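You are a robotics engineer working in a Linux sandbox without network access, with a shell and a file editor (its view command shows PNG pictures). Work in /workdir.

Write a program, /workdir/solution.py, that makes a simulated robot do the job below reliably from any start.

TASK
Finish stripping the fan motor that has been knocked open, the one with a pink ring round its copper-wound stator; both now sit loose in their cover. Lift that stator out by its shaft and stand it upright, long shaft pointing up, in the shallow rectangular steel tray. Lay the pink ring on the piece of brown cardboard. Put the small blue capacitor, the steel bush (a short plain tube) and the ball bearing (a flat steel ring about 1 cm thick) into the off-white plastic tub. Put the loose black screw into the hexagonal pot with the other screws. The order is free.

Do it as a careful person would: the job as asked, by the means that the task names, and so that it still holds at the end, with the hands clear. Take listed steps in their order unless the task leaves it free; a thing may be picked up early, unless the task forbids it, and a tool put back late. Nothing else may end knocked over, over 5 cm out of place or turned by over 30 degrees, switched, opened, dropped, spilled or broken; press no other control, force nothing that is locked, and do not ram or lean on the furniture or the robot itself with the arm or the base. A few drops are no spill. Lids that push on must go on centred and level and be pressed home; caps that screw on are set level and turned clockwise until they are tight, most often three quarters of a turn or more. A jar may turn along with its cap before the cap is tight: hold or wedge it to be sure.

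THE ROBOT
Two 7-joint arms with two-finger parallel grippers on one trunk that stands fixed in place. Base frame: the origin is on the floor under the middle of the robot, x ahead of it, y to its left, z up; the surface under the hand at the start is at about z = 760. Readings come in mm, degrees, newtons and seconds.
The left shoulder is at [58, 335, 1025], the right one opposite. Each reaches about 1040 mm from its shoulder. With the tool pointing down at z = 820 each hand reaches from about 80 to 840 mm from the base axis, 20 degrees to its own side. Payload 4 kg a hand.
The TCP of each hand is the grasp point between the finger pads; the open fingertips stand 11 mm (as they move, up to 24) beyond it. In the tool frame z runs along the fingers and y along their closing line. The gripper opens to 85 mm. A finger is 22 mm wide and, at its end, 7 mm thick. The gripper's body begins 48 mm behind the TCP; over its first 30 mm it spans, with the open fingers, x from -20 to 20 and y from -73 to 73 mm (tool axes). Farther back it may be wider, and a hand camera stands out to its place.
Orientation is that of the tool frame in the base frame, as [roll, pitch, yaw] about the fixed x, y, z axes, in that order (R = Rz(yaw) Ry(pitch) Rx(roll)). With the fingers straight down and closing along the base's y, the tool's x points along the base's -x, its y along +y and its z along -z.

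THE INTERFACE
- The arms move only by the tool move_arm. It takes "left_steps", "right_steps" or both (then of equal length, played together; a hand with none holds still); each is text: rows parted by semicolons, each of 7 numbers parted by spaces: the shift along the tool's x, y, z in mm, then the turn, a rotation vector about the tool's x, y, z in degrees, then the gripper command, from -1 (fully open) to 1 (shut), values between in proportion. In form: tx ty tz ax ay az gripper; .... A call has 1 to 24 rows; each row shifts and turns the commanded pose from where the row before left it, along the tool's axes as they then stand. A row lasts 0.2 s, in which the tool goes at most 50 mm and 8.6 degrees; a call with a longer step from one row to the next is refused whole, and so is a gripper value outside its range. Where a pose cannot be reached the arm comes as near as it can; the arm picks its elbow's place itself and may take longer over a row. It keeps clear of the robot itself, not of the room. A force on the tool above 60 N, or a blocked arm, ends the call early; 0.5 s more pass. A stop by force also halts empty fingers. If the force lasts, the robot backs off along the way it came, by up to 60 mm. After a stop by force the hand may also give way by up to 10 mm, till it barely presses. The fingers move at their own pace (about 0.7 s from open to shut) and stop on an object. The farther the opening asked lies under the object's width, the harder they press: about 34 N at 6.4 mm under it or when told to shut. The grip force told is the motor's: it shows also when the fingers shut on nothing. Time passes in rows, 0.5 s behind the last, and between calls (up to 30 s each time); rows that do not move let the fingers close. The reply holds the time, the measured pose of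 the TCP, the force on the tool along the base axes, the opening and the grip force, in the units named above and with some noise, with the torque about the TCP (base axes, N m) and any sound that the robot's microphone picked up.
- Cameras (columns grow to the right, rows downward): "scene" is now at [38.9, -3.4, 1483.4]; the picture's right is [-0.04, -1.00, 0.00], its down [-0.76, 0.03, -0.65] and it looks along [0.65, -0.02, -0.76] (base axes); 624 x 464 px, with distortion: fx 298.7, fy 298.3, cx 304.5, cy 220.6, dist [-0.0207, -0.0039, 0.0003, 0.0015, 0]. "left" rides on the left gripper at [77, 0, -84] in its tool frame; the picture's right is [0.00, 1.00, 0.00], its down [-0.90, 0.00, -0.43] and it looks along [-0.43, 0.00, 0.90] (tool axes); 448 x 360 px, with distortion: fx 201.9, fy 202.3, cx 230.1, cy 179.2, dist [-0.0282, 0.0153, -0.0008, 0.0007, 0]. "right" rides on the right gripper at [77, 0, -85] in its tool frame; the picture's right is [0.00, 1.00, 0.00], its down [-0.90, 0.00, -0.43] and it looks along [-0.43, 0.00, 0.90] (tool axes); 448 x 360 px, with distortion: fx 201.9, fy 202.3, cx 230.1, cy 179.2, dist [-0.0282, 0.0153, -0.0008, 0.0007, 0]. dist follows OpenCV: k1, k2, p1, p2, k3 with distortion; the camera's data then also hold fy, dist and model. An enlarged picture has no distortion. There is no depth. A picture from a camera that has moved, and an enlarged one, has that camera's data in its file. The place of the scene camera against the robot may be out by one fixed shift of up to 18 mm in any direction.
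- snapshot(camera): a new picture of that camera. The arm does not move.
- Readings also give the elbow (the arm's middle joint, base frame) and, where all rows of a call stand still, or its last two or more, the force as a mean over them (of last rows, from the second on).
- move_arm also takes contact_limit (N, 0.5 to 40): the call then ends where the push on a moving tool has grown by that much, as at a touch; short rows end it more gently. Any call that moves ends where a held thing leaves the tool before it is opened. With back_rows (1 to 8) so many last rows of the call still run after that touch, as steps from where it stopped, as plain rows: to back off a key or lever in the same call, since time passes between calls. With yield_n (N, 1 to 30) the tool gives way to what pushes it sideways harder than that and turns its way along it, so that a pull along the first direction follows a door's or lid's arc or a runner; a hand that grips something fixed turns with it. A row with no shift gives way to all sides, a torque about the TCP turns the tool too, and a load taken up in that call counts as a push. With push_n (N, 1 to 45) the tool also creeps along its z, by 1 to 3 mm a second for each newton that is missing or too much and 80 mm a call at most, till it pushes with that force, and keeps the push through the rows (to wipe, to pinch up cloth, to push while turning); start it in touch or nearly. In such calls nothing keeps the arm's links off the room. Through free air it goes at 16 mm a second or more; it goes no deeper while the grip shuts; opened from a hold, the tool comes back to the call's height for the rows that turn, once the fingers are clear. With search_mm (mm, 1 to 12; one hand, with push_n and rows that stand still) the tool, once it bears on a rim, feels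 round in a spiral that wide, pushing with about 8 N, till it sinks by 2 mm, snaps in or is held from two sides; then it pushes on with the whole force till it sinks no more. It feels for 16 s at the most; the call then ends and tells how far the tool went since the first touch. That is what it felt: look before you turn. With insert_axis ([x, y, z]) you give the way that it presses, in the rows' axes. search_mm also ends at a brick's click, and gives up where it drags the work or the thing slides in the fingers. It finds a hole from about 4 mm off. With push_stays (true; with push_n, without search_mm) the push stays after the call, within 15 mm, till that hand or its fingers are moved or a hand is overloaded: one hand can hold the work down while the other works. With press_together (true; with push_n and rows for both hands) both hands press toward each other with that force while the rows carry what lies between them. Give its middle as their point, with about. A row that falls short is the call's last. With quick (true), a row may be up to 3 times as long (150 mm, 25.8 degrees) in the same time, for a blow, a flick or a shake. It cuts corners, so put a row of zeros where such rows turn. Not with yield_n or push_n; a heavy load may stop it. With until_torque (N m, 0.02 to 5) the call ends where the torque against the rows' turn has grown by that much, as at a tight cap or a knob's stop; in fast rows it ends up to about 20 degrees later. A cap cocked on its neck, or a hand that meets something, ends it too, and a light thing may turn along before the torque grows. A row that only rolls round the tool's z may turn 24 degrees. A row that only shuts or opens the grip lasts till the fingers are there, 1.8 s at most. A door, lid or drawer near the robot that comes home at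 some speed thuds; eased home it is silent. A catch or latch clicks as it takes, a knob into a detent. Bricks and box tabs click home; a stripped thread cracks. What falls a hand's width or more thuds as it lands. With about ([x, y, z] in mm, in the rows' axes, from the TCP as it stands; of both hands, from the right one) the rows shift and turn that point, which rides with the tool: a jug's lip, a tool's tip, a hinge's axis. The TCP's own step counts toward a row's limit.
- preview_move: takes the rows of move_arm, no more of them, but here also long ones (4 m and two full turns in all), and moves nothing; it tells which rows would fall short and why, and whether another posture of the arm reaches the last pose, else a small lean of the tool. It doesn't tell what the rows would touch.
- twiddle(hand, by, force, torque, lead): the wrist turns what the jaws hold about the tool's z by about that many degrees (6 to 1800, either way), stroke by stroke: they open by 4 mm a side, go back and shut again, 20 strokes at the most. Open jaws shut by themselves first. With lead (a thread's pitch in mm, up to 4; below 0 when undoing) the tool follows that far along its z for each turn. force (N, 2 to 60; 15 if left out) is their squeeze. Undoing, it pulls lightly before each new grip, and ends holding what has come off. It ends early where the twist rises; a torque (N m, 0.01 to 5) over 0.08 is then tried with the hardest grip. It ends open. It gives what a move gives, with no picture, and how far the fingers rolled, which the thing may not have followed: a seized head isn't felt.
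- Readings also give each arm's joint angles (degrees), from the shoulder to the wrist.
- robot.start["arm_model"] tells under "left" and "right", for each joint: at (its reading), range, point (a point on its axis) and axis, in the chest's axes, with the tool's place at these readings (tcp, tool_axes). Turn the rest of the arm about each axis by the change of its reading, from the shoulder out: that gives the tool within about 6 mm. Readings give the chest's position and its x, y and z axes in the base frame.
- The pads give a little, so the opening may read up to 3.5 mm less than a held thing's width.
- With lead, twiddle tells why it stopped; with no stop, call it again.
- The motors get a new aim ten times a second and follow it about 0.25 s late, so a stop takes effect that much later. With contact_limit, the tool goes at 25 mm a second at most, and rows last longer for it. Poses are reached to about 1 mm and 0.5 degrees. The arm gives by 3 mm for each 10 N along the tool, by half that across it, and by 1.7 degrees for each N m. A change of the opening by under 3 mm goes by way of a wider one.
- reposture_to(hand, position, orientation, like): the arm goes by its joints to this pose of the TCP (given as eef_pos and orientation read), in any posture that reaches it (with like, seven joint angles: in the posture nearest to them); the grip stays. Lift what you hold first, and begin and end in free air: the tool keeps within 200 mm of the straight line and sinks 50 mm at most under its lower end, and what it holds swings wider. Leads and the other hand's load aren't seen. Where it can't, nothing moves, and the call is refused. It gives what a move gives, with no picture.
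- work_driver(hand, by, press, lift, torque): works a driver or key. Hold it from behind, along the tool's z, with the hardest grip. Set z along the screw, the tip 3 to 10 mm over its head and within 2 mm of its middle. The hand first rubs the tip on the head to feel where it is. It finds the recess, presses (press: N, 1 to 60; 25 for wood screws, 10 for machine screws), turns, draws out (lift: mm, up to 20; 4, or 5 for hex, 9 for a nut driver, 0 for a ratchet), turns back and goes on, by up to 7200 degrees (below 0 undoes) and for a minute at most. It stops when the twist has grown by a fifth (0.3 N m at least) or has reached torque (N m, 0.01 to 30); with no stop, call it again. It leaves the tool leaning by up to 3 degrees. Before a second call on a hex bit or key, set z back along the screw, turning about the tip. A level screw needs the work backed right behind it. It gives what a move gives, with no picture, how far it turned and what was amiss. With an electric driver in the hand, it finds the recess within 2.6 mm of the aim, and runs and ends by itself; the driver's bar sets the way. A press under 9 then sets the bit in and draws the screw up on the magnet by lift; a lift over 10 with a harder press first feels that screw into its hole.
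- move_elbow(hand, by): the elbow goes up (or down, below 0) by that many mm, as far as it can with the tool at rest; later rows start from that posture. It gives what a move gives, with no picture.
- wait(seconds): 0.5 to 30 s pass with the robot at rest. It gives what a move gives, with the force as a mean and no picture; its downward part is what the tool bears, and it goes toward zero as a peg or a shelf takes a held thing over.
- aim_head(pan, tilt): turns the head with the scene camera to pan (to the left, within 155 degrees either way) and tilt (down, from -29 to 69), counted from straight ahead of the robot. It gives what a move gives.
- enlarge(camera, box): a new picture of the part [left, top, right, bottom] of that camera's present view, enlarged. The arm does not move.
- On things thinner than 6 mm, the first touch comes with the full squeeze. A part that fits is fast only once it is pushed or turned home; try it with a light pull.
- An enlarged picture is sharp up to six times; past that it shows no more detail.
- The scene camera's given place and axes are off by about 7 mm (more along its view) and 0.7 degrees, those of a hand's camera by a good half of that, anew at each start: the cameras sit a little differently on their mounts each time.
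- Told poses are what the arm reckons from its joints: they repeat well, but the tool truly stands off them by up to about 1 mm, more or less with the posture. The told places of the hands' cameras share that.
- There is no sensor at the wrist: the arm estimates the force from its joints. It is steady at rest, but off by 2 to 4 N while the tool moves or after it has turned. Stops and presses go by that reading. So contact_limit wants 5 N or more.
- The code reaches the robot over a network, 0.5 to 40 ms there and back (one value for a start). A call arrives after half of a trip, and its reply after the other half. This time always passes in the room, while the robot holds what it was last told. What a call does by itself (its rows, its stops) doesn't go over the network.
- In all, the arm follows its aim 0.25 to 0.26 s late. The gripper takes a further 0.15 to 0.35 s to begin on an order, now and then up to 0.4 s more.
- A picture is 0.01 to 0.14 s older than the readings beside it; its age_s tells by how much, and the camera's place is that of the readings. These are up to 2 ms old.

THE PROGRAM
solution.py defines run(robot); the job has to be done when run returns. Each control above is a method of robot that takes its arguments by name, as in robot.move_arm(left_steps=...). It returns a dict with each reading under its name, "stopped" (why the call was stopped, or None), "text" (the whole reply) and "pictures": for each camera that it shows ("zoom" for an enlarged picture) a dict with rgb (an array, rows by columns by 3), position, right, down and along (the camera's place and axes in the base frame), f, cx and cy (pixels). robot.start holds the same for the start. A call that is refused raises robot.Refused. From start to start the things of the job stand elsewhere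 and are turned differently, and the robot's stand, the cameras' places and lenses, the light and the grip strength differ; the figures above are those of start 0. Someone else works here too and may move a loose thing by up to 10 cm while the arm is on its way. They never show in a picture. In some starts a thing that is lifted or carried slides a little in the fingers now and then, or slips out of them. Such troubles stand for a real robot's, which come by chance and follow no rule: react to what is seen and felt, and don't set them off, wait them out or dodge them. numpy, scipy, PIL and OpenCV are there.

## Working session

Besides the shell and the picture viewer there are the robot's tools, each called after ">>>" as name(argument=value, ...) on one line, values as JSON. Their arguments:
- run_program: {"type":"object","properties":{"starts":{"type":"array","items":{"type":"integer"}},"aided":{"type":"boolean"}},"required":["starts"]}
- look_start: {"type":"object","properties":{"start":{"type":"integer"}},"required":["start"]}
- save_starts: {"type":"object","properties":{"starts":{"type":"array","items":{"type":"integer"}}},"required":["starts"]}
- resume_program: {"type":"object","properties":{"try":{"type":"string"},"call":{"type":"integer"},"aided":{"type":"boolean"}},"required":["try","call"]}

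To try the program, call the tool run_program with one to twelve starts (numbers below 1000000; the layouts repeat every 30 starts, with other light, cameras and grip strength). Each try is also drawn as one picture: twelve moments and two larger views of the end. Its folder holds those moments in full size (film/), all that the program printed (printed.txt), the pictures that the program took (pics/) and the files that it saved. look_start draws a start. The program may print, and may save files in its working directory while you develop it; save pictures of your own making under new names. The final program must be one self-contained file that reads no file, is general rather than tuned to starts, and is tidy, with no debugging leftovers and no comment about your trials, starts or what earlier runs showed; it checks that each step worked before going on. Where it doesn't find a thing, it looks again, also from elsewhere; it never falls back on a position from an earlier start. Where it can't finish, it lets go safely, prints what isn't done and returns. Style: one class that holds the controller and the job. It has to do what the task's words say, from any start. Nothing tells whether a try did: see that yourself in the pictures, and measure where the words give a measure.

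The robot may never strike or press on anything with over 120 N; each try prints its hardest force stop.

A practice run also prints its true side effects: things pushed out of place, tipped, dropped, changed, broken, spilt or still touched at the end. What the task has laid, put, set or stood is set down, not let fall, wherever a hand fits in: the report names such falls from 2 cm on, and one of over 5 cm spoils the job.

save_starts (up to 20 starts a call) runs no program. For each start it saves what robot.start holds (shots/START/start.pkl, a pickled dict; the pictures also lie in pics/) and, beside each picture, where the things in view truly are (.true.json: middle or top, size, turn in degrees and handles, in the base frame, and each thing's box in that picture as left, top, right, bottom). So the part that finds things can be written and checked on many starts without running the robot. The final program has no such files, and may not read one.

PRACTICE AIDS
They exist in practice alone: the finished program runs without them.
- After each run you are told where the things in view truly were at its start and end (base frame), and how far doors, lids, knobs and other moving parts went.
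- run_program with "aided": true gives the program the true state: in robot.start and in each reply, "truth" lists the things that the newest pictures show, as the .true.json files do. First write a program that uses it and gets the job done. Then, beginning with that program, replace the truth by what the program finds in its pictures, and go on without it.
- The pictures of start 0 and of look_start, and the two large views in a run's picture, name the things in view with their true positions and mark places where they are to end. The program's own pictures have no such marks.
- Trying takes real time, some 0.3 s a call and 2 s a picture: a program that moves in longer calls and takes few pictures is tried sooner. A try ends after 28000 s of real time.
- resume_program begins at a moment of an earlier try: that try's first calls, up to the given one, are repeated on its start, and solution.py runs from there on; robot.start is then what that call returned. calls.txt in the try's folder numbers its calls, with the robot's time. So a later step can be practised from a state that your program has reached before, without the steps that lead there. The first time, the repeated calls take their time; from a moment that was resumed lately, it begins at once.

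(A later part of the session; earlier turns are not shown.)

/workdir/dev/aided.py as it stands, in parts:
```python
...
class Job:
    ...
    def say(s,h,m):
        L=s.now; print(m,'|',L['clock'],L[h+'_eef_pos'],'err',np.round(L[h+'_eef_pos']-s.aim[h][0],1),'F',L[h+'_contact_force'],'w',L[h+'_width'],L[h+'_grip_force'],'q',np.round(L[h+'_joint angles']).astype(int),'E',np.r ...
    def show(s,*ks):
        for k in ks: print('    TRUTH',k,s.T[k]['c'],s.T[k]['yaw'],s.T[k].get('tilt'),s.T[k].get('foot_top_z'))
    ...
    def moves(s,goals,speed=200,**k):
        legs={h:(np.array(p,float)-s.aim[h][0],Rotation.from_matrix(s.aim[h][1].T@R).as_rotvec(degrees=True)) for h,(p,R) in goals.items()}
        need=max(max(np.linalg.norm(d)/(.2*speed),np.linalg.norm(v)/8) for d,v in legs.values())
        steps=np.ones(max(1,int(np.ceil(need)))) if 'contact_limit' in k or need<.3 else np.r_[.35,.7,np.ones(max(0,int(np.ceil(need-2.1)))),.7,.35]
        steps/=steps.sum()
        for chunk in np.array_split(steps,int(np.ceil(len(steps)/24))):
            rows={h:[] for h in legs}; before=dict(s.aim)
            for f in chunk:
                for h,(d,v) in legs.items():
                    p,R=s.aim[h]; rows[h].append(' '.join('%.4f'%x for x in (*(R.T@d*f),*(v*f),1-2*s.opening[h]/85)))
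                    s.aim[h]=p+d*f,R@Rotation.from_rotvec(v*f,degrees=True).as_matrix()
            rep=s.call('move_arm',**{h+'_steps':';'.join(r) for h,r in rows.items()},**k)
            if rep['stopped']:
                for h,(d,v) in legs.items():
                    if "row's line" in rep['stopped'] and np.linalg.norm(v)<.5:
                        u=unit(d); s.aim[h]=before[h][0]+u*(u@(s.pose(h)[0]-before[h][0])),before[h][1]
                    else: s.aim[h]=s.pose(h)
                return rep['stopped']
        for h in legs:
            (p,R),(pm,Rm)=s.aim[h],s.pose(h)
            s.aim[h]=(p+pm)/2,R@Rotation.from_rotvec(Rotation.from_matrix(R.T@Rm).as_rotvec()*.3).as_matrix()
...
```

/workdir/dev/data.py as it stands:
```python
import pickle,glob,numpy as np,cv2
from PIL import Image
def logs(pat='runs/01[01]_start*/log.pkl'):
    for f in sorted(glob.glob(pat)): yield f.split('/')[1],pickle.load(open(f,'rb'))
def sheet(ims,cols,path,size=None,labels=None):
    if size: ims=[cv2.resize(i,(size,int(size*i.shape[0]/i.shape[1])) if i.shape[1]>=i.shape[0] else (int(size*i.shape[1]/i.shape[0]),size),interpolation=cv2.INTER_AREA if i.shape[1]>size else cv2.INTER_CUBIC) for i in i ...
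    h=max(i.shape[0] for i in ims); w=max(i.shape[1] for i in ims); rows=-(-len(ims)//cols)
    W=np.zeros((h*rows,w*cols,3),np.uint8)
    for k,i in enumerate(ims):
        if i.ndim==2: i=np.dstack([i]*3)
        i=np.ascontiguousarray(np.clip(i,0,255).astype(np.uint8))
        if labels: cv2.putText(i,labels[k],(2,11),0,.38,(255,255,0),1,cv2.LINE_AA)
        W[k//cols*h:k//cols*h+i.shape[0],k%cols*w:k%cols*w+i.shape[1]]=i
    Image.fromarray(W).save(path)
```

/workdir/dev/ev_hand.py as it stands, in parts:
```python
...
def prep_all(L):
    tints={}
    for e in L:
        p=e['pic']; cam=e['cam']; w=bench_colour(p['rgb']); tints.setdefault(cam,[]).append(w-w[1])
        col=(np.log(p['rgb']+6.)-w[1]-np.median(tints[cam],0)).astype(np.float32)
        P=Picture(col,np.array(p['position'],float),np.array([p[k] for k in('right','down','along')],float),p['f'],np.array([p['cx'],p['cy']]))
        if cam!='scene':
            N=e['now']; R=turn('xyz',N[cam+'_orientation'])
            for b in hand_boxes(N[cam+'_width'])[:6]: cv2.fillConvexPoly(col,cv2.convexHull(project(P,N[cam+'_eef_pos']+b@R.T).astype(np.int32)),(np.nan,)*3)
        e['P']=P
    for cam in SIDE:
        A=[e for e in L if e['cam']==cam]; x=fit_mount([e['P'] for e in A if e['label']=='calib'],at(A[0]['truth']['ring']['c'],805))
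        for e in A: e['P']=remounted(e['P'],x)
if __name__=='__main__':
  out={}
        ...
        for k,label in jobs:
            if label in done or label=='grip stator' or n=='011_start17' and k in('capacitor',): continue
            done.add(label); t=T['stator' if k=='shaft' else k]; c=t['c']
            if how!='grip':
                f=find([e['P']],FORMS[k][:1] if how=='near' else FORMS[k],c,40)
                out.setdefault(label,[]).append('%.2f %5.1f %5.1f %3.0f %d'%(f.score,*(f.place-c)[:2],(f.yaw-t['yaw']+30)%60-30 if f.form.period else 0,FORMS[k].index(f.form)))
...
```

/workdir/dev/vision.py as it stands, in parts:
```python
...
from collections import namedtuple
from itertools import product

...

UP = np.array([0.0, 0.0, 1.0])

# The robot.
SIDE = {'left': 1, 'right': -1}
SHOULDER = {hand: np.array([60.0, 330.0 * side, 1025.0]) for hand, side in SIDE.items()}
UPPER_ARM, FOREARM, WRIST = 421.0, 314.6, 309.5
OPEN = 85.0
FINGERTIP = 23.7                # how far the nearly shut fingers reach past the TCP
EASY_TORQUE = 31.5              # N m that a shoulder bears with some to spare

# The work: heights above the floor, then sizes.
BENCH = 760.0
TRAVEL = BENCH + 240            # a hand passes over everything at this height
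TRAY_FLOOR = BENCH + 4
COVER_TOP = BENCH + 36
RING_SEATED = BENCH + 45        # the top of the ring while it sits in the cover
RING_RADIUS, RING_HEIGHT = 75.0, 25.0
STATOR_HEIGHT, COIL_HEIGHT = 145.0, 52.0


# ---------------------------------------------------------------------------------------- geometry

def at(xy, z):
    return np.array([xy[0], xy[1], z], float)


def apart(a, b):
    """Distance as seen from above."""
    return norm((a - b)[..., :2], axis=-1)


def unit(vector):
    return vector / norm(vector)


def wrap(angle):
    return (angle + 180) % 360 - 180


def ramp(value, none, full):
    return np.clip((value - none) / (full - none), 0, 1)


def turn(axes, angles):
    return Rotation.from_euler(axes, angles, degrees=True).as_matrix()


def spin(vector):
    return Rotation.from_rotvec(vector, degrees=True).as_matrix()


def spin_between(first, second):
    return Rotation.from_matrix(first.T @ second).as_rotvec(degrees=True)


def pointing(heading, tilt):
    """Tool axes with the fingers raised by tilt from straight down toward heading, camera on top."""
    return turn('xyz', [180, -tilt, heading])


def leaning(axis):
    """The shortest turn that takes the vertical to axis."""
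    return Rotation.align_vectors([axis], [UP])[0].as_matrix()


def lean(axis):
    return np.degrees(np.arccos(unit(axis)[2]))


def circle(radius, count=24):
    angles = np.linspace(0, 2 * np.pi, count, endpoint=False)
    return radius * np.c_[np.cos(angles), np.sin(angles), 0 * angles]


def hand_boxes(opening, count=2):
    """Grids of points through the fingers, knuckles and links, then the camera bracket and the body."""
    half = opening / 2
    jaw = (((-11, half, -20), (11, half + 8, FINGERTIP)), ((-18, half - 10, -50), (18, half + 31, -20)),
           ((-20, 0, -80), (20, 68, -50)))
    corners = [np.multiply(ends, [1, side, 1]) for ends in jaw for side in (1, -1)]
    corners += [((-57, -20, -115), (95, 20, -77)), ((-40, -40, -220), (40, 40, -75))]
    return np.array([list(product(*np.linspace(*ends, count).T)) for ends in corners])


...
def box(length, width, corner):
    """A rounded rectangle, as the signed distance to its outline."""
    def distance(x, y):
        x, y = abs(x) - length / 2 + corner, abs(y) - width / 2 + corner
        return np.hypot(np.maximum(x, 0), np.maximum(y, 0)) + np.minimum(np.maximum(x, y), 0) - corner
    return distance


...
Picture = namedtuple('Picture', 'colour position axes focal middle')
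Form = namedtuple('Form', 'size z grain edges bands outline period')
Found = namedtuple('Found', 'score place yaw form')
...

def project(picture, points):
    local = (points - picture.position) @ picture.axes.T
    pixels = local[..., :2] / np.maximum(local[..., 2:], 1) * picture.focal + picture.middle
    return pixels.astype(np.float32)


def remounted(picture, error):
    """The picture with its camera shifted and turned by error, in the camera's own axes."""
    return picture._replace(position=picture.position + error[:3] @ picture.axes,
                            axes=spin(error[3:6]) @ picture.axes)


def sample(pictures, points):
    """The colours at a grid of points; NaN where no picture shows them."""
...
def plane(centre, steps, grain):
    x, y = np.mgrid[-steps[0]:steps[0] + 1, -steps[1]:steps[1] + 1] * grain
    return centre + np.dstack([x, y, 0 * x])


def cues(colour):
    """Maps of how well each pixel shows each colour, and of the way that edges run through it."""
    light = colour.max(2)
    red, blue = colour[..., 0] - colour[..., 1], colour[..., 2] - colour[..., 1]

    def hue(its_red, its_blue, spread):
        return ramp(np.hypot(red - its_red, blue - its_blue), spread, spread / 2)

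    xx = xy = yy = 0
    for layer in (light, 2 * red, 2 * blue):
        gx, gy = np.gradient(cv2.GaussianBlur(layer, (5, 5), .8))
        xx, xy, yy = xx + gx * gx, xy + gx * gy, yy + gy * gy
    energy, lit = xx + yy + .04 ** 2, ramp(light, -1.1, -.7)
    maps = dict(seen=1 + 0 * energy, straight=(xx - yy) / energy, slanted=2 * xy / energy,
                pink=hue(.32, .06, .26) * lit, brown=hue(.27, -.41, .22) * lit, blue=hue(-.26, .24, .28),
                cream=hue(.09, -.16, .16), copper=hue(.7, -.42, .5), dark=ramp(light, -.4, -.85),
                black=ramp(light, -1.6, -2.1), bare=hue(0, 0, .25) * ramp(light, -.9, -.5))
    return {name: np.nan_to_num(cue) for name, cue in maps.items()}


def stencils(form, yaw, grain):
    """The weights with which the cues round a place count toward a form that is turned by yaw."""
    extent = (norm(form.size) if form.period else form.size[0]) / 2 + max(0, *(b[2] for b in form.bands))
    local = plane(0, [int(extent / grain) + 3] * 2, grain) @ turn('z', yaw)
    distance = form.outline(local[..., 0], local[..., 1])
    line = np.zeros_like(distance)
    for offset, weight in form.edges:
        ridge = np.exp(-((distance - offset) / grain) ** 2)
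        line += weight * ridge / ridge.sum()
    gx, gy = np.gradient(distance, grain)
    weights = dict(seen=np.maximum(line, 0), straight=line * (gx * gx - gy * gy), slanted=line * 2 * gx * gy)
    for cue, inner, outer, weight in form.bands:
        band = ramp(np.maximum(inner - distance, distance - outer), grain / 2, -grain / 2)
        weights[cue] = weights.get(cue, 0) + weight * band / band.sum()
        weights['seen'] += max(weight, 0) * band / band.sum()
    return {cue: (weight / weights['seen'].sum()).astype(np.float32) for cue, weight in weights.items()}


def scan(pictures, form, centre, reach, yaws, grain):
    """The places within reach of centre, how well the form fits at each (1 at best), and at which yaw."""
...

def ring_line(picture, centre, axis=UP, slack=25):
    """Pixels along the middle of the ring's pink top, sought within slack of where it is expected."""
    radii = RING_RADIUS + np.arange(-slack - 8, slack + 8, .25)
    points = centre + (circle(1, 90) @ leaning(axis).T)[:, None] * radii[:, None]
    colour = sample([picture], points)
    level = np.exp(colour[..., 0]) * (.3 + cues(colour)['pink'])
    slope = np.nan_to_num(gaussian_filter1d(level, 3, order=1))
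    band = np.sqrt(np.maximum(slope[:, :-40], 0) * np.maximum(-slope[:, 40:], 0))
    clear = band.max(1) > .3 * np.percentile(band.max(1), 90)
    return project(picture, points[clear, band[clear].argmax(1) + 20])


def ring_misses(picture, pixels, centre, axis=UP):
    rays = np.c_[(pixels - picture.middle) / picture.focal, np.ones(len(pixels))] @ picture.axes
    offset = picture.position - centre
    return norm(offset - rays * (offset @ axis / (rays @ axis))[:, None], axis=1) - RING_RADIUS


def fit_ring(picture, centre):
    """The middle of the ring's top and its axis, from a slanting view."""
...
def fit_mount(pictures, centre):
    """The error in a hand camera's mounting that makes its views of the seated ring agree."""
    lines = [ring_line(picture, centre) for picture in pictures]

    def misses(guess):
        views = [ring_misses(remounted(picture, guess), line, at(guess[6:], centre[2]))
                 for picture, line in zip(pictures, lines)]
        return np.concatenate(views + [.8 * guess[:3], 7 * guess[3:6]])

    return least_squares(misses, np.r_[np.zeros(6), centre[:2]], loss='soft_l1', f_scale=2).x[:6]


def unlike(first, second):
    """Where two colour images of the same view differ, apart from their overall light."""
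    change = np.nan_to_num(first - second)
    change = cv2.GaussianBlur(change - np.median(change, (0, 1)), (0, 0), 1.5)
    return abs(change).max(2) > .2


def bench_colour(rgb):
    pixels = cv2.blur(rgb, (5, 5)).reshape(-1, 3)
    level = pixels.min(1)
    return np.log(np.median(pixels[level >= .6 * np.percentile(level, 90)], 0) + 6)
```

View /workdir/tmp/a.png

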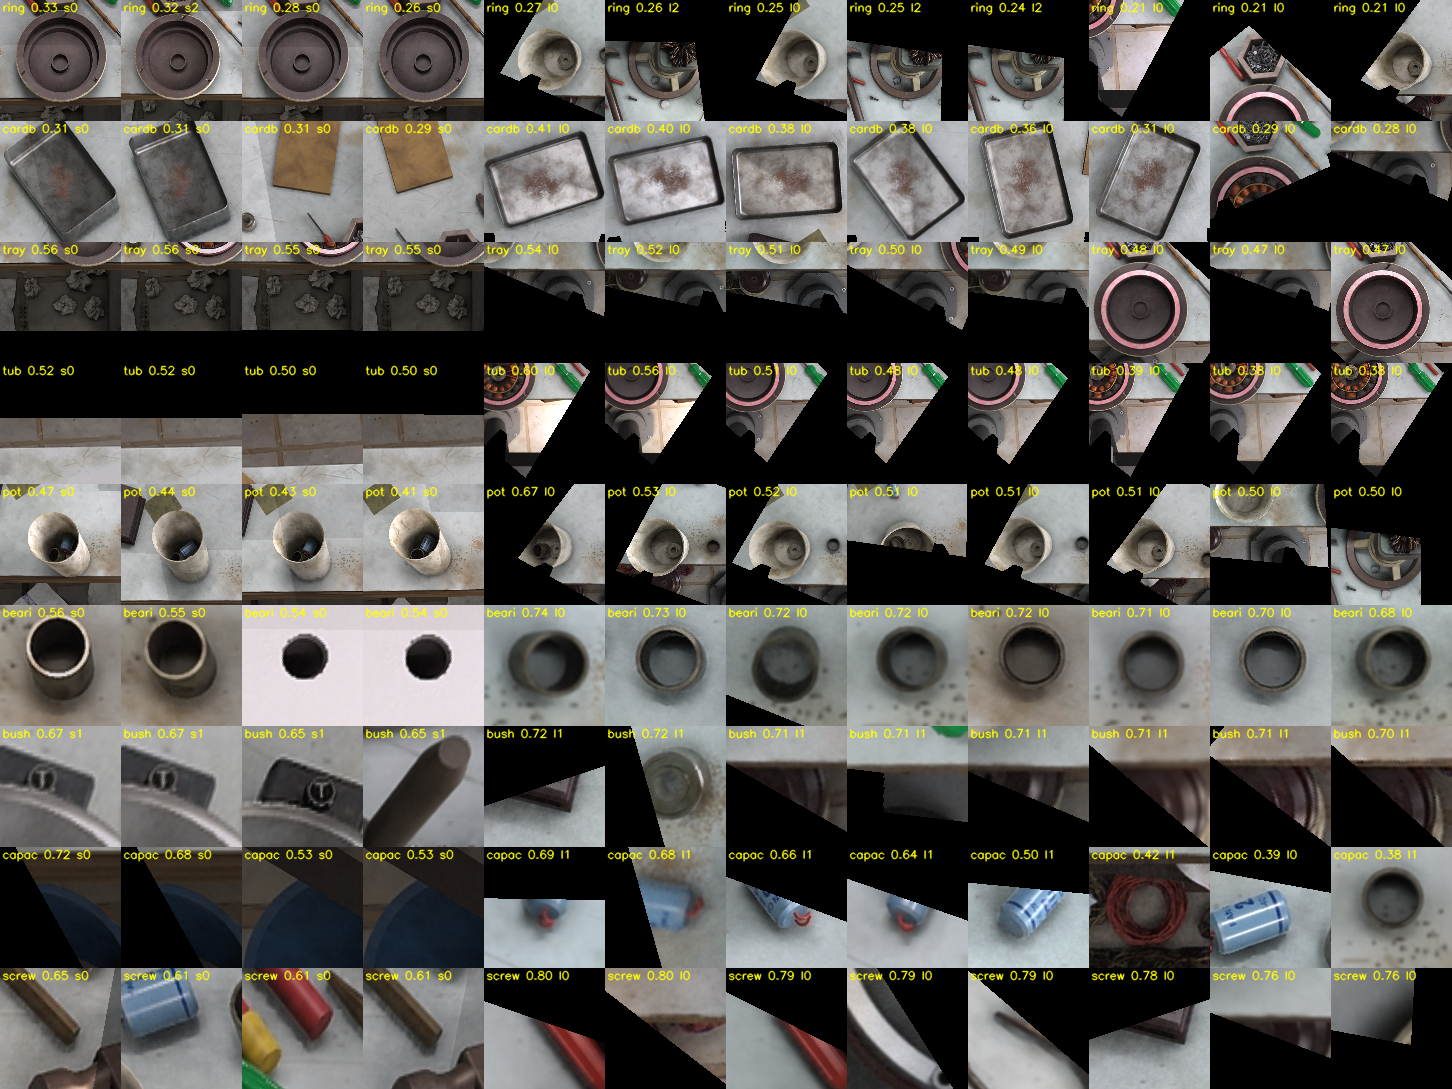

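```bash
cd /workdir && python3 - <<'E'
s=open('dev/vision.py').read()
a=s.index("Form = namedtuple"); b=s.index('def project')
s=s[:a]+'''Form = namedtuple('Form', 'size z grain marks outline period')
Found = namedtuple('Found', 'score place yaw form')


def oblong(length, width, corner, height, grain, *marks):
    """How a thing looks from above: an outline at a height over the bench, matched at grain mm a pixel.

    A mark (cue, inner, outer, weight) expects a cue in a band of distances from the outline, or forbids
    it there if the weight is negative.
    """
    return Form((length, width), BENCH + height, grain, marks, box(length, width, corner), 180)


def disc(diameter, *rest):
    return oblong(diameter, diameter, diameter / 2, *rest)._replace(period=0)


def edge(distance, weight):
    return 'edge', distance, distance, weight


ALONE = ('bare', 9, 17, .3), ('dark', 9, 17, -.6)
FORMS = {
    'ring': [disc(160, height, 2, edge(0, .5), edge(-10, .5), ('pink', -9, -1, .4), ('dark', -9, -1, -1))
             for height in (27, 45, 61)],
    'stator': [disc(90, COIL_HEIGHT, 1.5, ('copper', -12, -2, 1), ('copper', -25, -17, -1))],
    'shaft': [disc(14.4, 149, .4, edge(0, .6), edge(-3.3, 1), ('black', -8, -4.5, .7), ('black', -3, 0, -.7))],
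    'cardboard': [oblong(200, 130, 1, 5, 3, edge(0, .7), ('brown', -65, -3, .7), ('brown', 4, 20, -1))],
    'tray': [oblong(213, 143, 14, 24, 3, edge(0, 1), ('bare', 8, 25, .4), ('brown', -70, 0, -1))],
    'tub': [disc(106, 87, 2, edge(0, 1), ('cream', -25, -2, .8), ('dark', -10, -2, -.6))],
    'pot': [oblong(108, 94, 0, 40, 2, edge(0, .7), edge(-10, 1), ('dark', -47, -12, .7),
                   ('dark', -9, -1, -.4), ('cream', -9, -1, -.6))._replace(outline=hexagon, period=60)],
    'bearing': [disc(35, 11, 1, edge(0, .7), edge(-10, .8), ('dark', -6, -3, -.6), *ALONE)],
    'bush': [disc(32, 20, 1, edge(0, .5), edge(-3, .8), ('dark', -6, -3, .8), *ALONE),
             oblong(20, 32, 1, 16, 1, edge(0, 1), ('bare', -10, -1, -.7), ('blue', -10, 0, -1), ('bare', 9, 17, 1))],
    'capacitor': [oblong(33, 20, 3, 10, 1.2, ('blue', -10, -1, 1), ('blue', 4, 14, -2), *ALONE),
                  disc(20, 33, 1, edge(0, .7), ('blue', -10, -1, .7), ('blue', 3, 10, -3), *ALONE)],
    'screw': [oblong(24, 10, 0, 4, .8, edge(0, .6), ('dark', -3, -.5, .7), ('bare', 3, 11, 1.5),
                     ('dark', 3, 11, -3))._replace(outline=screw_outline, period=360)],
}


'''+s[b:]
a=s.index("def stencils"); b=s.index('def ring_line')
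s=s[:a]+'''def scan(pictures, form, centre, reach, yaws, grain, unseen):
    """The places within reach of centre, how well the form fits at each (1 at best), and at which yaw.

    Each mark that falls short costs its weight, and the part of the form that is out of sight costs unseen.
    """
    extent = (norm(form.size) if form.period else form.size[0]) / 2 + max(0, *(m[2] for m in form.marks))
    margin = int(extent / grain) + 3
    places = plane(at(centre, form.z), (np.ones(2) * reach / grain).astype(int) + margin, grain)
    maps, scores = cues(sample(pictures, places)), []

    def mean(cue, weights):
        return cv2.matchTemplate(cue, weights.astype(np.float32), cv2.TM_CCORR)

    for yaw in yaws:
        local = plane(0, (margin, margin), grain) @ turn('z', yaw)
        distance = form.outline(local[..., 0], local[..., 1])
        gx, gy = np.gradient(distance, grain)
        faults, whole = 0, 0
        for cue, inner, outer, weight in form.marks:
            band = np.exp(-(np.maximum(np.maximum(inner - distance, distance - outer), 0) / grain / .8) ** 2)
            band /= band.sum()
            if cue == 'edge':
                fault = (mean(maps['seen'], band) - mean(maps['straight'], band * (gx * gx - gy * gy))
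                         - mean(maps['slanted'], band * 2 * gx * gy))
            else:
                fault = mean(maps['seen'] - maps[cue] if weight > 0 else maps[cue], band)
            faults, whole = faults + (weight * fault) ** 2, whole + band / len(form.marks)
        seen = mean(maps['seen'], whole)
        scores.append(1 - np.hypot(np.sqrt(faults + .01) / np.maximum(seen, .1), unseen * (1 - seen)))
    return places[margin:-margin, margin:-margin], np.max(scores, 0), yaws[np.argmax(scores, 0)]


def find(pictures, forms, centre, reach, barred=(), unseen=3):
    """The best match of any form within reach of centre and outside the barred (centre, radius) circles."""
    matches = []
    for form in forms:
        step = np.degrees(6 * form.grain / norm(form.size))
        yaws = np.arange(0, form.period or 1, step)
        places, scores, yaws = scan(pictures, form, centre, reach, yaws, form.grain, unseen)
        for middle, radius in barred:
            scores[apart(places, middle) < radius] = -9
        best = np.unravel_index(scores.argmax(), scores.shape)
        yaws = yaws[best] + np.linspace(-step, step, 9 if form.period else 1)
        places, fine, yaws = scan(pictures, form, places[best], 5 * form.grain, yaws, form.grain / 2, 0)
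        peak = np.maximum(fine - fine.max() + .04, 0)
        place = np.tensordot(peak, places, 2) / peak.sum()
        matches.append(Found(scores[best], place, np.average(yaws, weights=peak), form))
    return max(matches, key=lambda match: match.score)


'''+s[b:]
s=s.replace("dark=ramp(light, -.4, -.85)","dark=ramp(light, -.6, -1)")
open('dev/vision.py','w').write(s)
s=open('dev/ev_hand.py').read()
s=s.replace("else FORMS[k],c,40)","else FORMS[k],c,40,unseen=3 if how=='look' else .3)")
open('dev/ev_hand.py','w').write(s)
E
cat > dev/terms.py <<'E'
import sys; sys.path.insert(0,'dev')
from ev_hand import *
def terms(P,f):
    out=[]
    for m in f.form.marks:
        g=f.form._replace(marks=((*m[:3],np.sign(m[3])),)); s=scan(P,g,f.place,0,np.array([f.yaw]),g.grain,0)[1][0,0]; out.append(np.sqrt(max(0,(1-s)**2-.01)))
    return out
if __name__=='__main__':
  out={}; np.set_printoptions(precision=2)
  for n,L in logs(sys.argv[1]):
    prep_all(L); E=[e for e in L if e['label']=='tile'][:6]; done=set()
    for k in FORMS:
        if k=='shaft': continue
        P=[e['P'] for e in E]; f=find(P,FORMS[k][:3 if k=='ring' else 1],E[-1]['truth'][k]['c']+[-15,-10,0],35 if FORMS[k][0].size[0]<40 else 60); out.setdefault((k,'scene'),[]).append([f.score]+terms(P,f))
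    for e in L:
        if e['cam']=='scene' or e['label']=='calib' or n=='011_start17' and e['now']['clock']>128 or e['label'] in done: continue
        how,k=e['label'].split(); done.add(e['label'])
        if how in('grip','held2','after'): continue
        for j in [k]+['shaft']*(k=='stator'):
            f=find([e['P']],FORMS[j][:3 if k=='ring' else 1],e['truth'][k]['c'],30,unseen=3 if how=='look' else .3); out.setdefault((j,how),[]).append([f.score]+terms([e['P']],f))
  for k in sorted(out): print('%-22s'%' '.join(k),'score %.2f-%.2f'%(np.min(out[k],0)[0],np.max(out[k],0)[0]),' '.join('%s %.2f-%.2f'%(m[0],a,b) for m,a,b in zip(FORMS[k[0]][0].marks,np.min(out[k],0)[1:],np.max(out[k],0)[1:])))
E
cat > dev/ev_decoy.py <<'E'
import sys; sys.path.insert(0,'dev')
from terms import *
from multiprocessing import Pool
cv2.setNumThreads(1)
names=sys.argv[2:] or [k for k in FORMS if k not in('shaft','stator')]
def one(path):
    bad=[]; (n,L),=logs(path)
    prep_all(L); E=[e for e in L if e['label']=='tile']; views=[('scene',[e['P'] for e in E[:6]],E[5]['truth'],(730,20),(380,650))]; done=set()
    for e in L:
        if e['label'].startswith('look') and e['label'] not in done and not(n=='011_start17' and e['now']['clock']>128): done.add(e['label']); views.append((e['label'],[e['P']],e['truth'],e['truth'][e['label'][5:]]['c'],150))
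    for vi,(label,P,T,c,reach) in enumerate(views):
        for k in names:
            small=FORMS[k][0].size[0]<40; barred=[(T[k]['c'],(60 if label=='scene' else 25) if small else 130)]+([(T[v]['c'],75) for v in('tub','pot')] if small else [])
            f=find(P,FORMS[k],c,reach,barred); r=30 if small else 130
            bad.append((k,f.score,n[4:],label,FORMS[k].index(f.form),np.nan_to_num(np.exp(sample(P,plane(f.place,(50,50),r/50)))*170),terms(P,f)))
    return bad
if __name__=='__main__':
  B=sum(Pool(2).map(one,sorted(glob.glob(sys.argv[1]))),[]); ims=[];lab=[]; np.set_printoptions(precision=2)
  for k in names:
    b=sorted([x[1:] for x in B if x[0]==k],key=lambda x:-x[0]); b=[x for x in b if x[2]=='scene'][:4]+[x for x in b if x[2]!='scene'][:8]; print(k,' '.join('%.2f'%x[0] for x in b),np.array(b[0][5]),np.array(b[4][5]))
    ims+=[x[4][::-1,::-1] for x in b]; lab+=['%s %.2f %s%d'%(k[:4],x[0],x[2][0],x[3]) for x in b]
  sheet(ims,12,'tmp/a.png',None,lab)
E
python3 dev/terms.py 'runs/01[01]_start*/log.pkl'; time python3 dev/ev_decoy.py 'runs/01[01]_start*/log.pkl'
```

```text
bearing hover          score 0.55-0.71 edge 0.10-0.25 edge 0.21-0.45 dark 0.17-0.62 bare 0.00-0.06 dark 0.00-0.02
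bearing look           score 0.67-0.80 edge 0.22-0.44 edge 0.06-0.11 dark 0.00-0.04 bare 0.00-0.03 dark 0.00-0.00
bearing near           score 0.31-0.74 edge 0.15-0.31 edge 0.11-0.54 dark 0.05-0.99 bare 0.06-0.21 dark 0.06-0.19
bearing scene          score 0.61-0.79 edge 0.24-0.38 edge 0.05-0.32 dark 0.00-0.39 bare 0.00-0.02 dark 0.00-0.01
bush hover             score 0.64-0.80 edge 0.07-0.35 edge 0.16-0.31 dark 0.02-0.19 bare 0.00-0.38 dark 0.00-0.36
bush look              score 0.69-0.82 edge 0.08-0.21 edge 0.13-0.21 dark 0.01-0.29 bare 0.00-0.28 dark 0.00-0.26
bush near              score 0.62-0.78 edge 0.08-0.31 edge 0.20-0.27 dark 0.00-0.08 bare 0.10-0.29 dark 0.07-0.37
bush scene             score 0.72-0.79 edge 0.15-0.33 edge 0.04-0.20 dark 0.03-0.20 bare 0.07-0.27 dark 0.04-0.24
capacitor hover        score 0.74-0.86 blue 0.08-0.25 blue 0.02-0.02 bare 0.00-0.05 dark 0.00-0.00
capacitor look         score 0.79-0.90 blue 0.02-0.18 blue 0.00-0.00 bare 0.00-0.04 dark 0.00-0.00
capacitor near         score 0.67-0.80 blue 0.06-0.23 blue 0.09-0.10 bare 0.12-0.19 dark 0.09-0.13
capacitor scene        score 0.78-0.87 blue 0.07-0.17 blue 0.00-0.05 bare 0.01-0.15 dark 0.00-0.04
cardboard held         score 0.58-0.70 edge 0.24-0.38 brown 0.24-0.39 brown 0.08-0.11
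cardboard look         score 0.88-0.89 edge 0.05-0.06 brown 0.02-0.04 brown 0.00-0.00
cardboard scene        score 0.83-0.88 edge 0.06-0.14 brown 0.02-0.10 brown 0.00-0.00
pot held               score 0.46-0.58 edge 0.34-0.42 edge 0.17-0.32 dark 0.13-0.20 dark 0.13-0.15 cream 0.30-0.43
pot look               score 0.58-0.65 edge 0.24-0.29 edge 0.08-0.13 dark 0.26-0.36 dark 0.02-0.04 cream 0.25-0.35
pot scene              score 0.52-0.63 edge 0.23-0.39 edge 0.13-0.37 dark 0.24-0.30 dark 0.06-0.31 cream 0.25-0.39
ring hover             score 0.75-0.78 edge 0.14-0.20 edge 0.16-0.20 pink 0.16-0.19 dark 0.15-0.16
ring look              score 0.84-0.88 edge 0.04-0.07 edge 0.03-0.04 pink 0.09-0.22 dark 0.02-0.05
ring scene             score 0.73-0.87 edge 0.04-0.15 edge 0.10-0.12 pink 0.07-0.52 dark 0.04-0.10
screw hover            score 0.67-0.71 edge 0.23-0.25 dark 0.29-0.38 bare 0.00-0.00 dark 0.00-0.00
screw look             score 0.56-0.71 edge 0.13-0.18 dark 0.35-0.57 bare 0.00-0.00 dark 0.00-0.00
screw near             score 0.64-0.70 edge 0.33-0.37 dark 0.22-0.29 bare 0.02-0.10 dark 0.02-0.06
screw scene            score 0.75-0.79 edge 0.20-0.24 dark 0.08-0.22 bare 0.02-0.05 dark 0.01-0.03
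shaft hover            score 0.81-0.85 edge 0.15-0.23 edge 0.02-0.06 black 0.00-0.00 black 0.00-0.03
shaft look             score 0.79-0.84 edge 0.20-0.30 edge 0.03-0.07 black 0.00-0.01 black 0.00-0.02
stator hover           score 0.53-0.69 copper 0.27-0.43 copper 0.12-0.15
stator look            score 0.74-0.83 copper 0.14-0.23 copper 0.02-0.04
stator scene           score 0.66-0.72 copper 0.25-0.33 copper 0.01-0.04
tray held              score 0.64-0.74 edge 0.16-0.28 bare 0.13-0.22 brown 0.20-0.26
tray look              score 0.79-0.86 edge 0.09-0.21 bare 0.01-0.03 brown 0.00-0.00
tray scene             score 0.68-0.77 edge 0.20-0.36 bare 0.12-0.23 brown 0.00-0.00
tub held               score 0.51-0.61 edge 0.31-0.43 cream 0.11-0.18 dark 0.16-0.38
tub look               score 0.73-0.82 edge 0.11-0.22 cream 0.09-0.20 dark 0.03-0.08
tub scene              score 0.63-0.73 edge 0.18-0.35 cream 0.05-0.19 dark 0.11-0.22
ring 0.37 0.37 0.37 0.37 0.40 0.39 0.38 0.38 0.37 0.36 0.36 0.36 [0.69 0.63 1.   0.21] [0.67 0.56 1.   0.06]
cardboard 0.36 0.35 0.35 0.32 0.29 0.28 0.28 0.28 0.27 0.25 0.25 0.21 [0.68 0.42 0.17] [0.2 1.  0. ]
tray 0.49 0.49 0.48 0.48 0.51 0.51 0.51 0.50 0.50 0.48 0.48 0.47 [0.48 0.41 0.03] [0.47 0.35 0.03]
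tub 0.28 0.28 0.21 0.20 0.22 0.21 0.20 0.19 0.18 0.17 0.17 0.13 [0.65 0.3  0.1 ] [0.62 0.68 0.09]
pot 0.27 0.26 0.25 0.23 0.27 0.19 0.18 0.18 0.16 0.16 0.16 0.15 [0.87 0.37 0.13 0.37 0.03] [0.48 0.4  0.33 0.21 0.76]
bearing 0.36 0.34 0.33 0.33 0.46 0.45 0.43 0.40 0.39 0.39 0.39 0.39 [0.54 0.7  0.08 0.   0.  ] [0.33 0.48 0.53 0.01 0.  ]
bush 0.55 0.55 0.54 0.54 0.54 0.53 0.52 0.50 0.50 0.49 0.49 0.48 [0.33 0.34 0.   0.13] [0.4  0.   0.   0.19]
capacitor 0.30 0.29 0.29 0.26 0.28 0.27 0.27 0.27 0.27 0.27 0.27 0.26 [0.02 1.   0.   0.   0.  ] [0.23 1.   0.   0.   0.  ]
screw 0.58 0.57 0.51 0.51 0.51 0.51 0.50 0.50 0.47 0.47 0.46 0.46 [0.46 0.25 0.1  0.07] [0.61 0.14 0.11 0.08]
real	2m25.644s
user	4m7.698s
sys	0m8.739s
```

View /workdir/tmp/a.png

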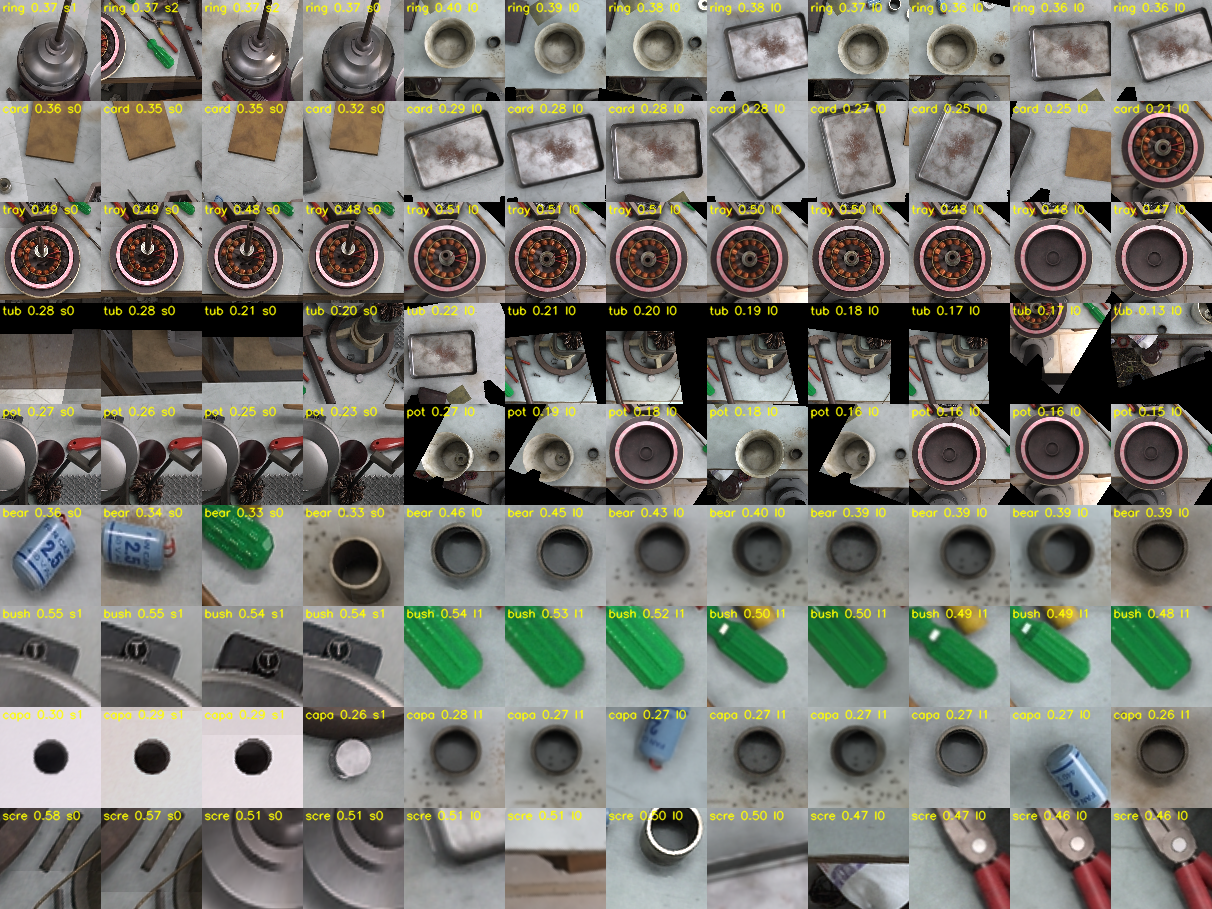

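```bash
cd /workdir && python3 - <<'E'
s=open('dev/vision.py').read()
a=s.index("ALONE ="); b=s.index('def project')
s=s[:a]+'''ALONE = ('bare', 9, 17, .3), ('dark', 9, 17, -.6)
FORMS = {
    'ring': [disc(160, height, 2, edge(0, .6), edge(-10, .6), ('pink', -9, -1, .5), ('dark', -9, -1, -1))
             for height in (45, 27, 61)],
    'stator': [disc(90, 52, 1.5, ('copper', -12, -2, 1), ('copper', -25, -17, -1))],
    'shaft': [disc(14.4, 149, .4, edge(0, .6), edge(-3.3, 1), ('black', -8, -4.5, .7), ('black', -3, 0, -.7))],
    'cardboard': [oblong(200, 130, 1, 5, 3, edge(0, .7), ('brown', -65, -3, .7), ('brown', 4, 20, -1))],
    'tray': [oblong(213, 143, 14, 24, 3, edge(0, 1), ('bare', 8, 25, .5), ('brown', -25, 0, -1),
                    ('pink', -20, 10, -2))],
    'tub': [disc(106, 87, 2, edge(0, 1), ('cream', -25, -2, .7), ('dark', -10, -2, -.5))],
    'pot': [oblong(108, 94, 0, 40, 2, edge(0, .7), edge(-10, 1), ('dim', -47, -12, .6),
                   ('dark', -9, -1, -.3), ('cream', -9, -1, -.4))._replace(outline=hexagon, period=60)],
    'bearing': [disc(35, 11, 1, edge(0, .7), edge(-10, .9), ('dark', -6, -3, -.6), *ALONE)],
    'bush': [disc(32, 20, 1, edge(0, .5), edge(-3, .8), ('dark', -6, -3, .8), *ALONE),
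             oblong(20, 32, 1, 16, 1, edge(0, 1), ('dim', -10, -1, .6), ('dull', -10, -1, 1),
                    ('bare', 8, 16, 2))],
    'capacitor': [oblong(33, 20, 3, 10, 1.2, ('blue', -10, -1, 1), ('blue', 4, 14, -2), *ALONE),
                  disc(20, 33, 1, edge(0, .7), ('blue', -10, -1, .7), ('blue', 3, 10, -3), *ALONE)],
    'screw': [oblong(24, 10, 0, 4, .8, edge(0, 1.1), ('dim', -3, -1, 1), ('bare', 3, 11, 1.5),
                     ('dark', 3, 11, -3))._replace(outline=screw_outline, period=360)],
}


'''+s[b:]
s=s.replace('''cream=hue(.09, -.16, .16), copper=hue(.7, -.42, .5), dark=ramp(light, -.6, -1),
                black=ramp(light, -1.6, -2.1), bare=hue(0, 0, .25) * ramp(light, -.9, -.5))''','''cream=hue(.09, -.16, .16), copper=hue(.7, -.42, .5), dull=hue(.07, -.07, .35),
                dim=ramp(light, -.3, -.65), dark=ramp(light, -.6, -1), black=ramp(light, -1.6, -2.1),
                bare=hue(0, 0, .25) * ramp(light, -.9, -.5))''')
a=s.index("UP = np"); b=s.index('# ---------------------------------------------------------------------------------------- geometry')
s=s[:a]+'''UP = np.array([0.0, 0.0, 1.0])

# The robot.
SIDE = {'left': 1, 'right': -1}
SHOULDER = {hand: np.array([60.0, 330.0 * side, 1025.0]) for hand, side in SIDE.items()}
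UPPER_ARM, FOREARM, WRIST = 421.0, 314.6, 309.5
OPEN = 85.0
FINGERTIP = 23.7                            # how far the nearly shut fingers reach past the TCP
TOE = np.array([-11.0, 0.0, FINGERTIP])     # the lowest edge of the fingers when they point forward
EASY_TORQUE, FULL_TORQUE = 31.5, 33.3       # N m at the shoulder; not much more and the arm sinks

# The work.
BENCH = 760.0
AREA = (730, 20), (380, 650)                # the middle and half size of the bench within reach
TRAVEL = BENCH + 240                        # a hand passes over everything at this height
TRAY_FLOOR, CARDBOARD_TOP, COVER_TOP = BENCH + 4, BENCH + 5, BENCH + 36
RING_SEATED = BENCH + 45                    # the top of the ring while it sits in the cover
RING_RADIUS, RING_HEIGHT, STATOR_HEIGHT = 75.0, 25.0, 145.0
MASS = {'stator': 1.0, 'ring': 0.6}
BULK = {'cover': (100, 36), 'ring': (80, 45), 'stator': (68, 75), 'shaft': (15, 149), 'tub': (54, 87),
        'pot': (54, 40), 'tray': (110, 24), 'bearing': (18, 11), 'bush': (16, 20),
        'capacitor': (18, 20)}              # radius and height of the things to keep clear of
INSIDE = {'tub': (42, 15), 'pot': (26, 28)}     # radius and height of what lies in a vessel
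# Where each small part goes, and the hand's heading and tilt there, so that they come to lie apart.
PARTS = {'screw': ('pot', 0, 0), 'bearing': ('tub', 60, -17), 'bush': ('tub', -60, -17),
         'capacitor': ('tub', 0, 17)}

SURE, LIKELY = 0.5, 0.3                     # scores of a match
TRIES = 7


'''+s[b:]
a=s.index("def hand_boxes")
s=s[:a]+'''def outward(hand, place):
    return unit(at(place - SHOULDER[hand], 0))


def azimuth(hand, place):
    x, y, _ = outward(hand, place)
    return np.degrees(np.arctan2(y, x))


def crossing(rays):
    """The point nearest to some rays, each given by two of its points."""
    across = [np.eye(3) - np.outer(unit(end - start), unit(end - start)) for start, end in rays]
    return np.linalg.solve(sum(across), sum(matrix @ start for matrix, (start, _) in zip(across, rays)))


def posture(hand, tcp, axes, swivel=30):
    """Joint angles and elbow for a pose, with the elbow swung outward by swivel; None if out of reach."""
    shoulder, side, wrist = SHOULDER[hand], SIDE[hand], tcp - WRIST * axes[:, 2]
    span, line = norm(wrist - shoulder), unit(wrist - shoulder)
    if not 255 < span < UPPER_ARM + FOREARM - 8:
        return None
    along = (UPPER_ARM ** 2 - FOREARM ** 2 + span ** 2) / (2 * span)
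    bulge = spin(-side * swivel * line) @ unit(UP - line * line[2])
    elbow = shoulder + along * line + np.sqrt(UPPER_ARM ** 2 - along ** 2) * bulge
    upper, fore = unit(elbow - shoulder), unit(wrist - elbow)
    hinge = unit(np.cross(upper, fore))
    frames = (np.c_[np.cross(hinge, upper), hinge, upper],
              np.c_[np.cross(hinge, fore), hinge, fore].T @ axes * [-1, -1, 1])
    first, last = Rotation.from_matrix(frames).as_euler('ZYZ', degrees=True)
    joints = np.r_[first, np.degrees(np.arccos(upper @ fore)), last] * [-side, 1, side, 1, side, 1, side]
    return min(either_wrist(joints), key=lambda angles: max(abs(angles[4]), abs(angles[6]))), elbow


def either_wrist(joints):
    return joints, wrap(joints * [1, 1, 1, 1, 1, -1, 1] + [0, 0, 0, 0, 180, 0, 180])


def shoulder_torque(tcp, axes, swivel, mass, place):
    """N m with which the left shoulder holds up the arm and a mass at place."""
    elbow = posture('left', tcp, axes, swivel)[1]
    levers = np.array([elbow, tcp - WRIST * axes[:, 2], tcp, place]) - SHOULDER['left']
    return 9.81e-3 * np.array([1.98, 1.98, 1.01, mass]) @ levers @ outward('left', elbow)


def easiest_swivel(tcp, axes):
    """The widest swing of the left elbow that keeps it well above the things on the bench."""
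    return next((swivel for swivel in range(75, 30, -5) if posture('left', tcp, axes, swivel)[1][2] > 1085), 30)


'''+s[a:]
s+='''

def changes(old, new):
    """The new picture with all that is as in the old one painted as bare bench."""
    changed = cv2.dilate(unlike(old.colour, new.colour).astype(np.uint8), np.ones((7, 7), np.uint8))
    return new._replace(colour=new.colour * changed[..., None])


def as_picture(shot):
    return Picture(shot['rgb'], np.array(shot['position'], float),
                   np.array([shot['right'], shot['down'], shot['along']], float), shot['f'],
                   np.array([shot['cx'], shot['cy']]))
'''
open('dev/vision.py','w').write(s)
E
cat > dev/job.py <<'E'


# ------------------------------------------------------------------------------ controller and job

class Job:
    """A step that goes wrong raises RuntimeError and is tried again; a thing not found raises LookupError."""

    def __init__(self, robot):
        self.robot, self.now = robot, robot.start
        self.aim = {hand: self.pose(hand) for hand in SIDE}
        self.opening = dict.fromkeys(SIDE, OPEN)
        self.lens = {}          # each hand's camera in its tool's axes
        for hand, (tcp, axes) in self.aim.items():
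            view = as_picture(robot.start['pictures'][hand])
            self.lens[hand] = view._replace(position=(view.position - tcp) @ axes, axes=view.axes @ axes)
        self.mount = {camera: np.zeros(6) for camera in ('scene', *SIDE)}
        self.tints = {camera: [] for camera in self.mount}
        self.overview = []      # the head camera's first pictures
        self.view = None        # the latest picture from a hand
        self.place = {}         # where each thing was last known to be
        self.load = {}          # what each hand holds, and its foot in the tool's axes

    # Moving.

    def pose(self, hand):
        return np.array(self.now[hand + '_eef_pos'], float), turn('xyz', self.now[hand + '_orientation'])

    def width(self, hand):
        return self.now[hand + '_width']

    def row(self, hand, shift=(0, 0, 0), rotation=(0, 0, 0)):
        return ' '.join(f'{value:.4f}' for value in (*shift, *rotation, 1 - 2 * self.opening[hand] / OPEN))

    def grip(self, opening, *hands):
        self.opening.update(dict.fromkeys(hands, min(opening, OPEN)))
        self.now = self.robot.move_arm(**{hand + '_steps': self.row(hand) for hand in hands})

    def move_together(self, goals, speed=200, feel=False):
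        """Go straight to a pose with each hand. With feel, stop at a touch and tell whether there was one."""
        legs = {hand: (tcp - self.aim[hand][0], spin_between(self.aim[hand][1], axes))
                for hand, (tcp, axes) in goals.items()}
        count = max(max(norm(way) / (.2 * speed), norm(rotation) / 8, .01) for way, rotation in legs.values())
        shares = np.ones(int(np.ceil(count)))
        if count > .3 and not feel:
            shares = np.r_[.35, .7, shares[2:], .7, .35]
        for batch in np.array_split(shares / shares.sum(), np.ceil(len(shares) / 24)):
            began, call = dict(self.aim), {'contact_limit': 6.5} if feel else {}
            for hand, (way, rotation) in legs.items():
                rows = []
                for share in batch:
                    tcp, axes = self.aim[hand]
                    rows.append(self.row(hand, share * way @ axes, share * rotation))
                    self.aim[hand] = tcp + share * way, axes @ spin(share * rotation)
                call[hand + '_steps'] = ';'.join(rows)
            self.now = self.robot.move_arm(**call)
            stopped = self.now['stopped']
            if stopped and 'as much as was asked' not in stopped:
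                self.aim.update({hand: self.pose(hand) for hand in legs})
                raise RuntimeError(stopped)
            if stopped:
                for hand, (way, _) in legs.items():
                    tcp, axes = began[hand]
                    self.aim[hand] = tcp + unit(way) * (unit(way) @ (self.pose(hand)[0] - tcp)), axes
                return True
        for hand in legs:       # rows are relative, so keep the aim from drifting off the readings
            (tcp, axes), (read_tcp, read_axes) = self.aim[hand], self.pose(hand)
            self.aim[hand] = (tcp + read_tcp) / 2, axes @ spin(.3 * spin_between(axes, read_axes))
        return False

    def move(self, hand, tcp, axes=None, **manner):
        return self.move_together({hand: (tcp, self.aim[hand][1] if axes is None else axes)}, **manner)

    def shift(self, hand, way, **manner):
        return self.move(hand, self.aim[hand][0] + way, **manner)

    def reposture(self, hand, tcp, axes, joints):
        angles = Rotation.from_matrix(axes).as_euler('xyz', degrees=True)
        try:
            self.now = self.robot.reposture_to(hand=hand, position=tcp.tolist(), orientation=angles.tolist(),
                                               like=joints.tolist())
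        except self.robot.Refused:
            return False
        self.aim = {each: self.pose(each) for each in SIDE}
        return True

    def rise(self, hand):
        tcp, axes = self.aim[hand]
        if tcp[2] < TRAVEL - 10:
            tops = [at(tcp, TRAVEL) - back * outward(hand, tcp) for back in range(0, 120, 10)]
            self.move(hand, next((top for top in tops if posture(hand, top, axes)), tops[0]))

    def travel(self, hand, tcp, axes, swivel=None):
        """Go to a pose over the top of everything; with swivel, take up that posture on the way."""
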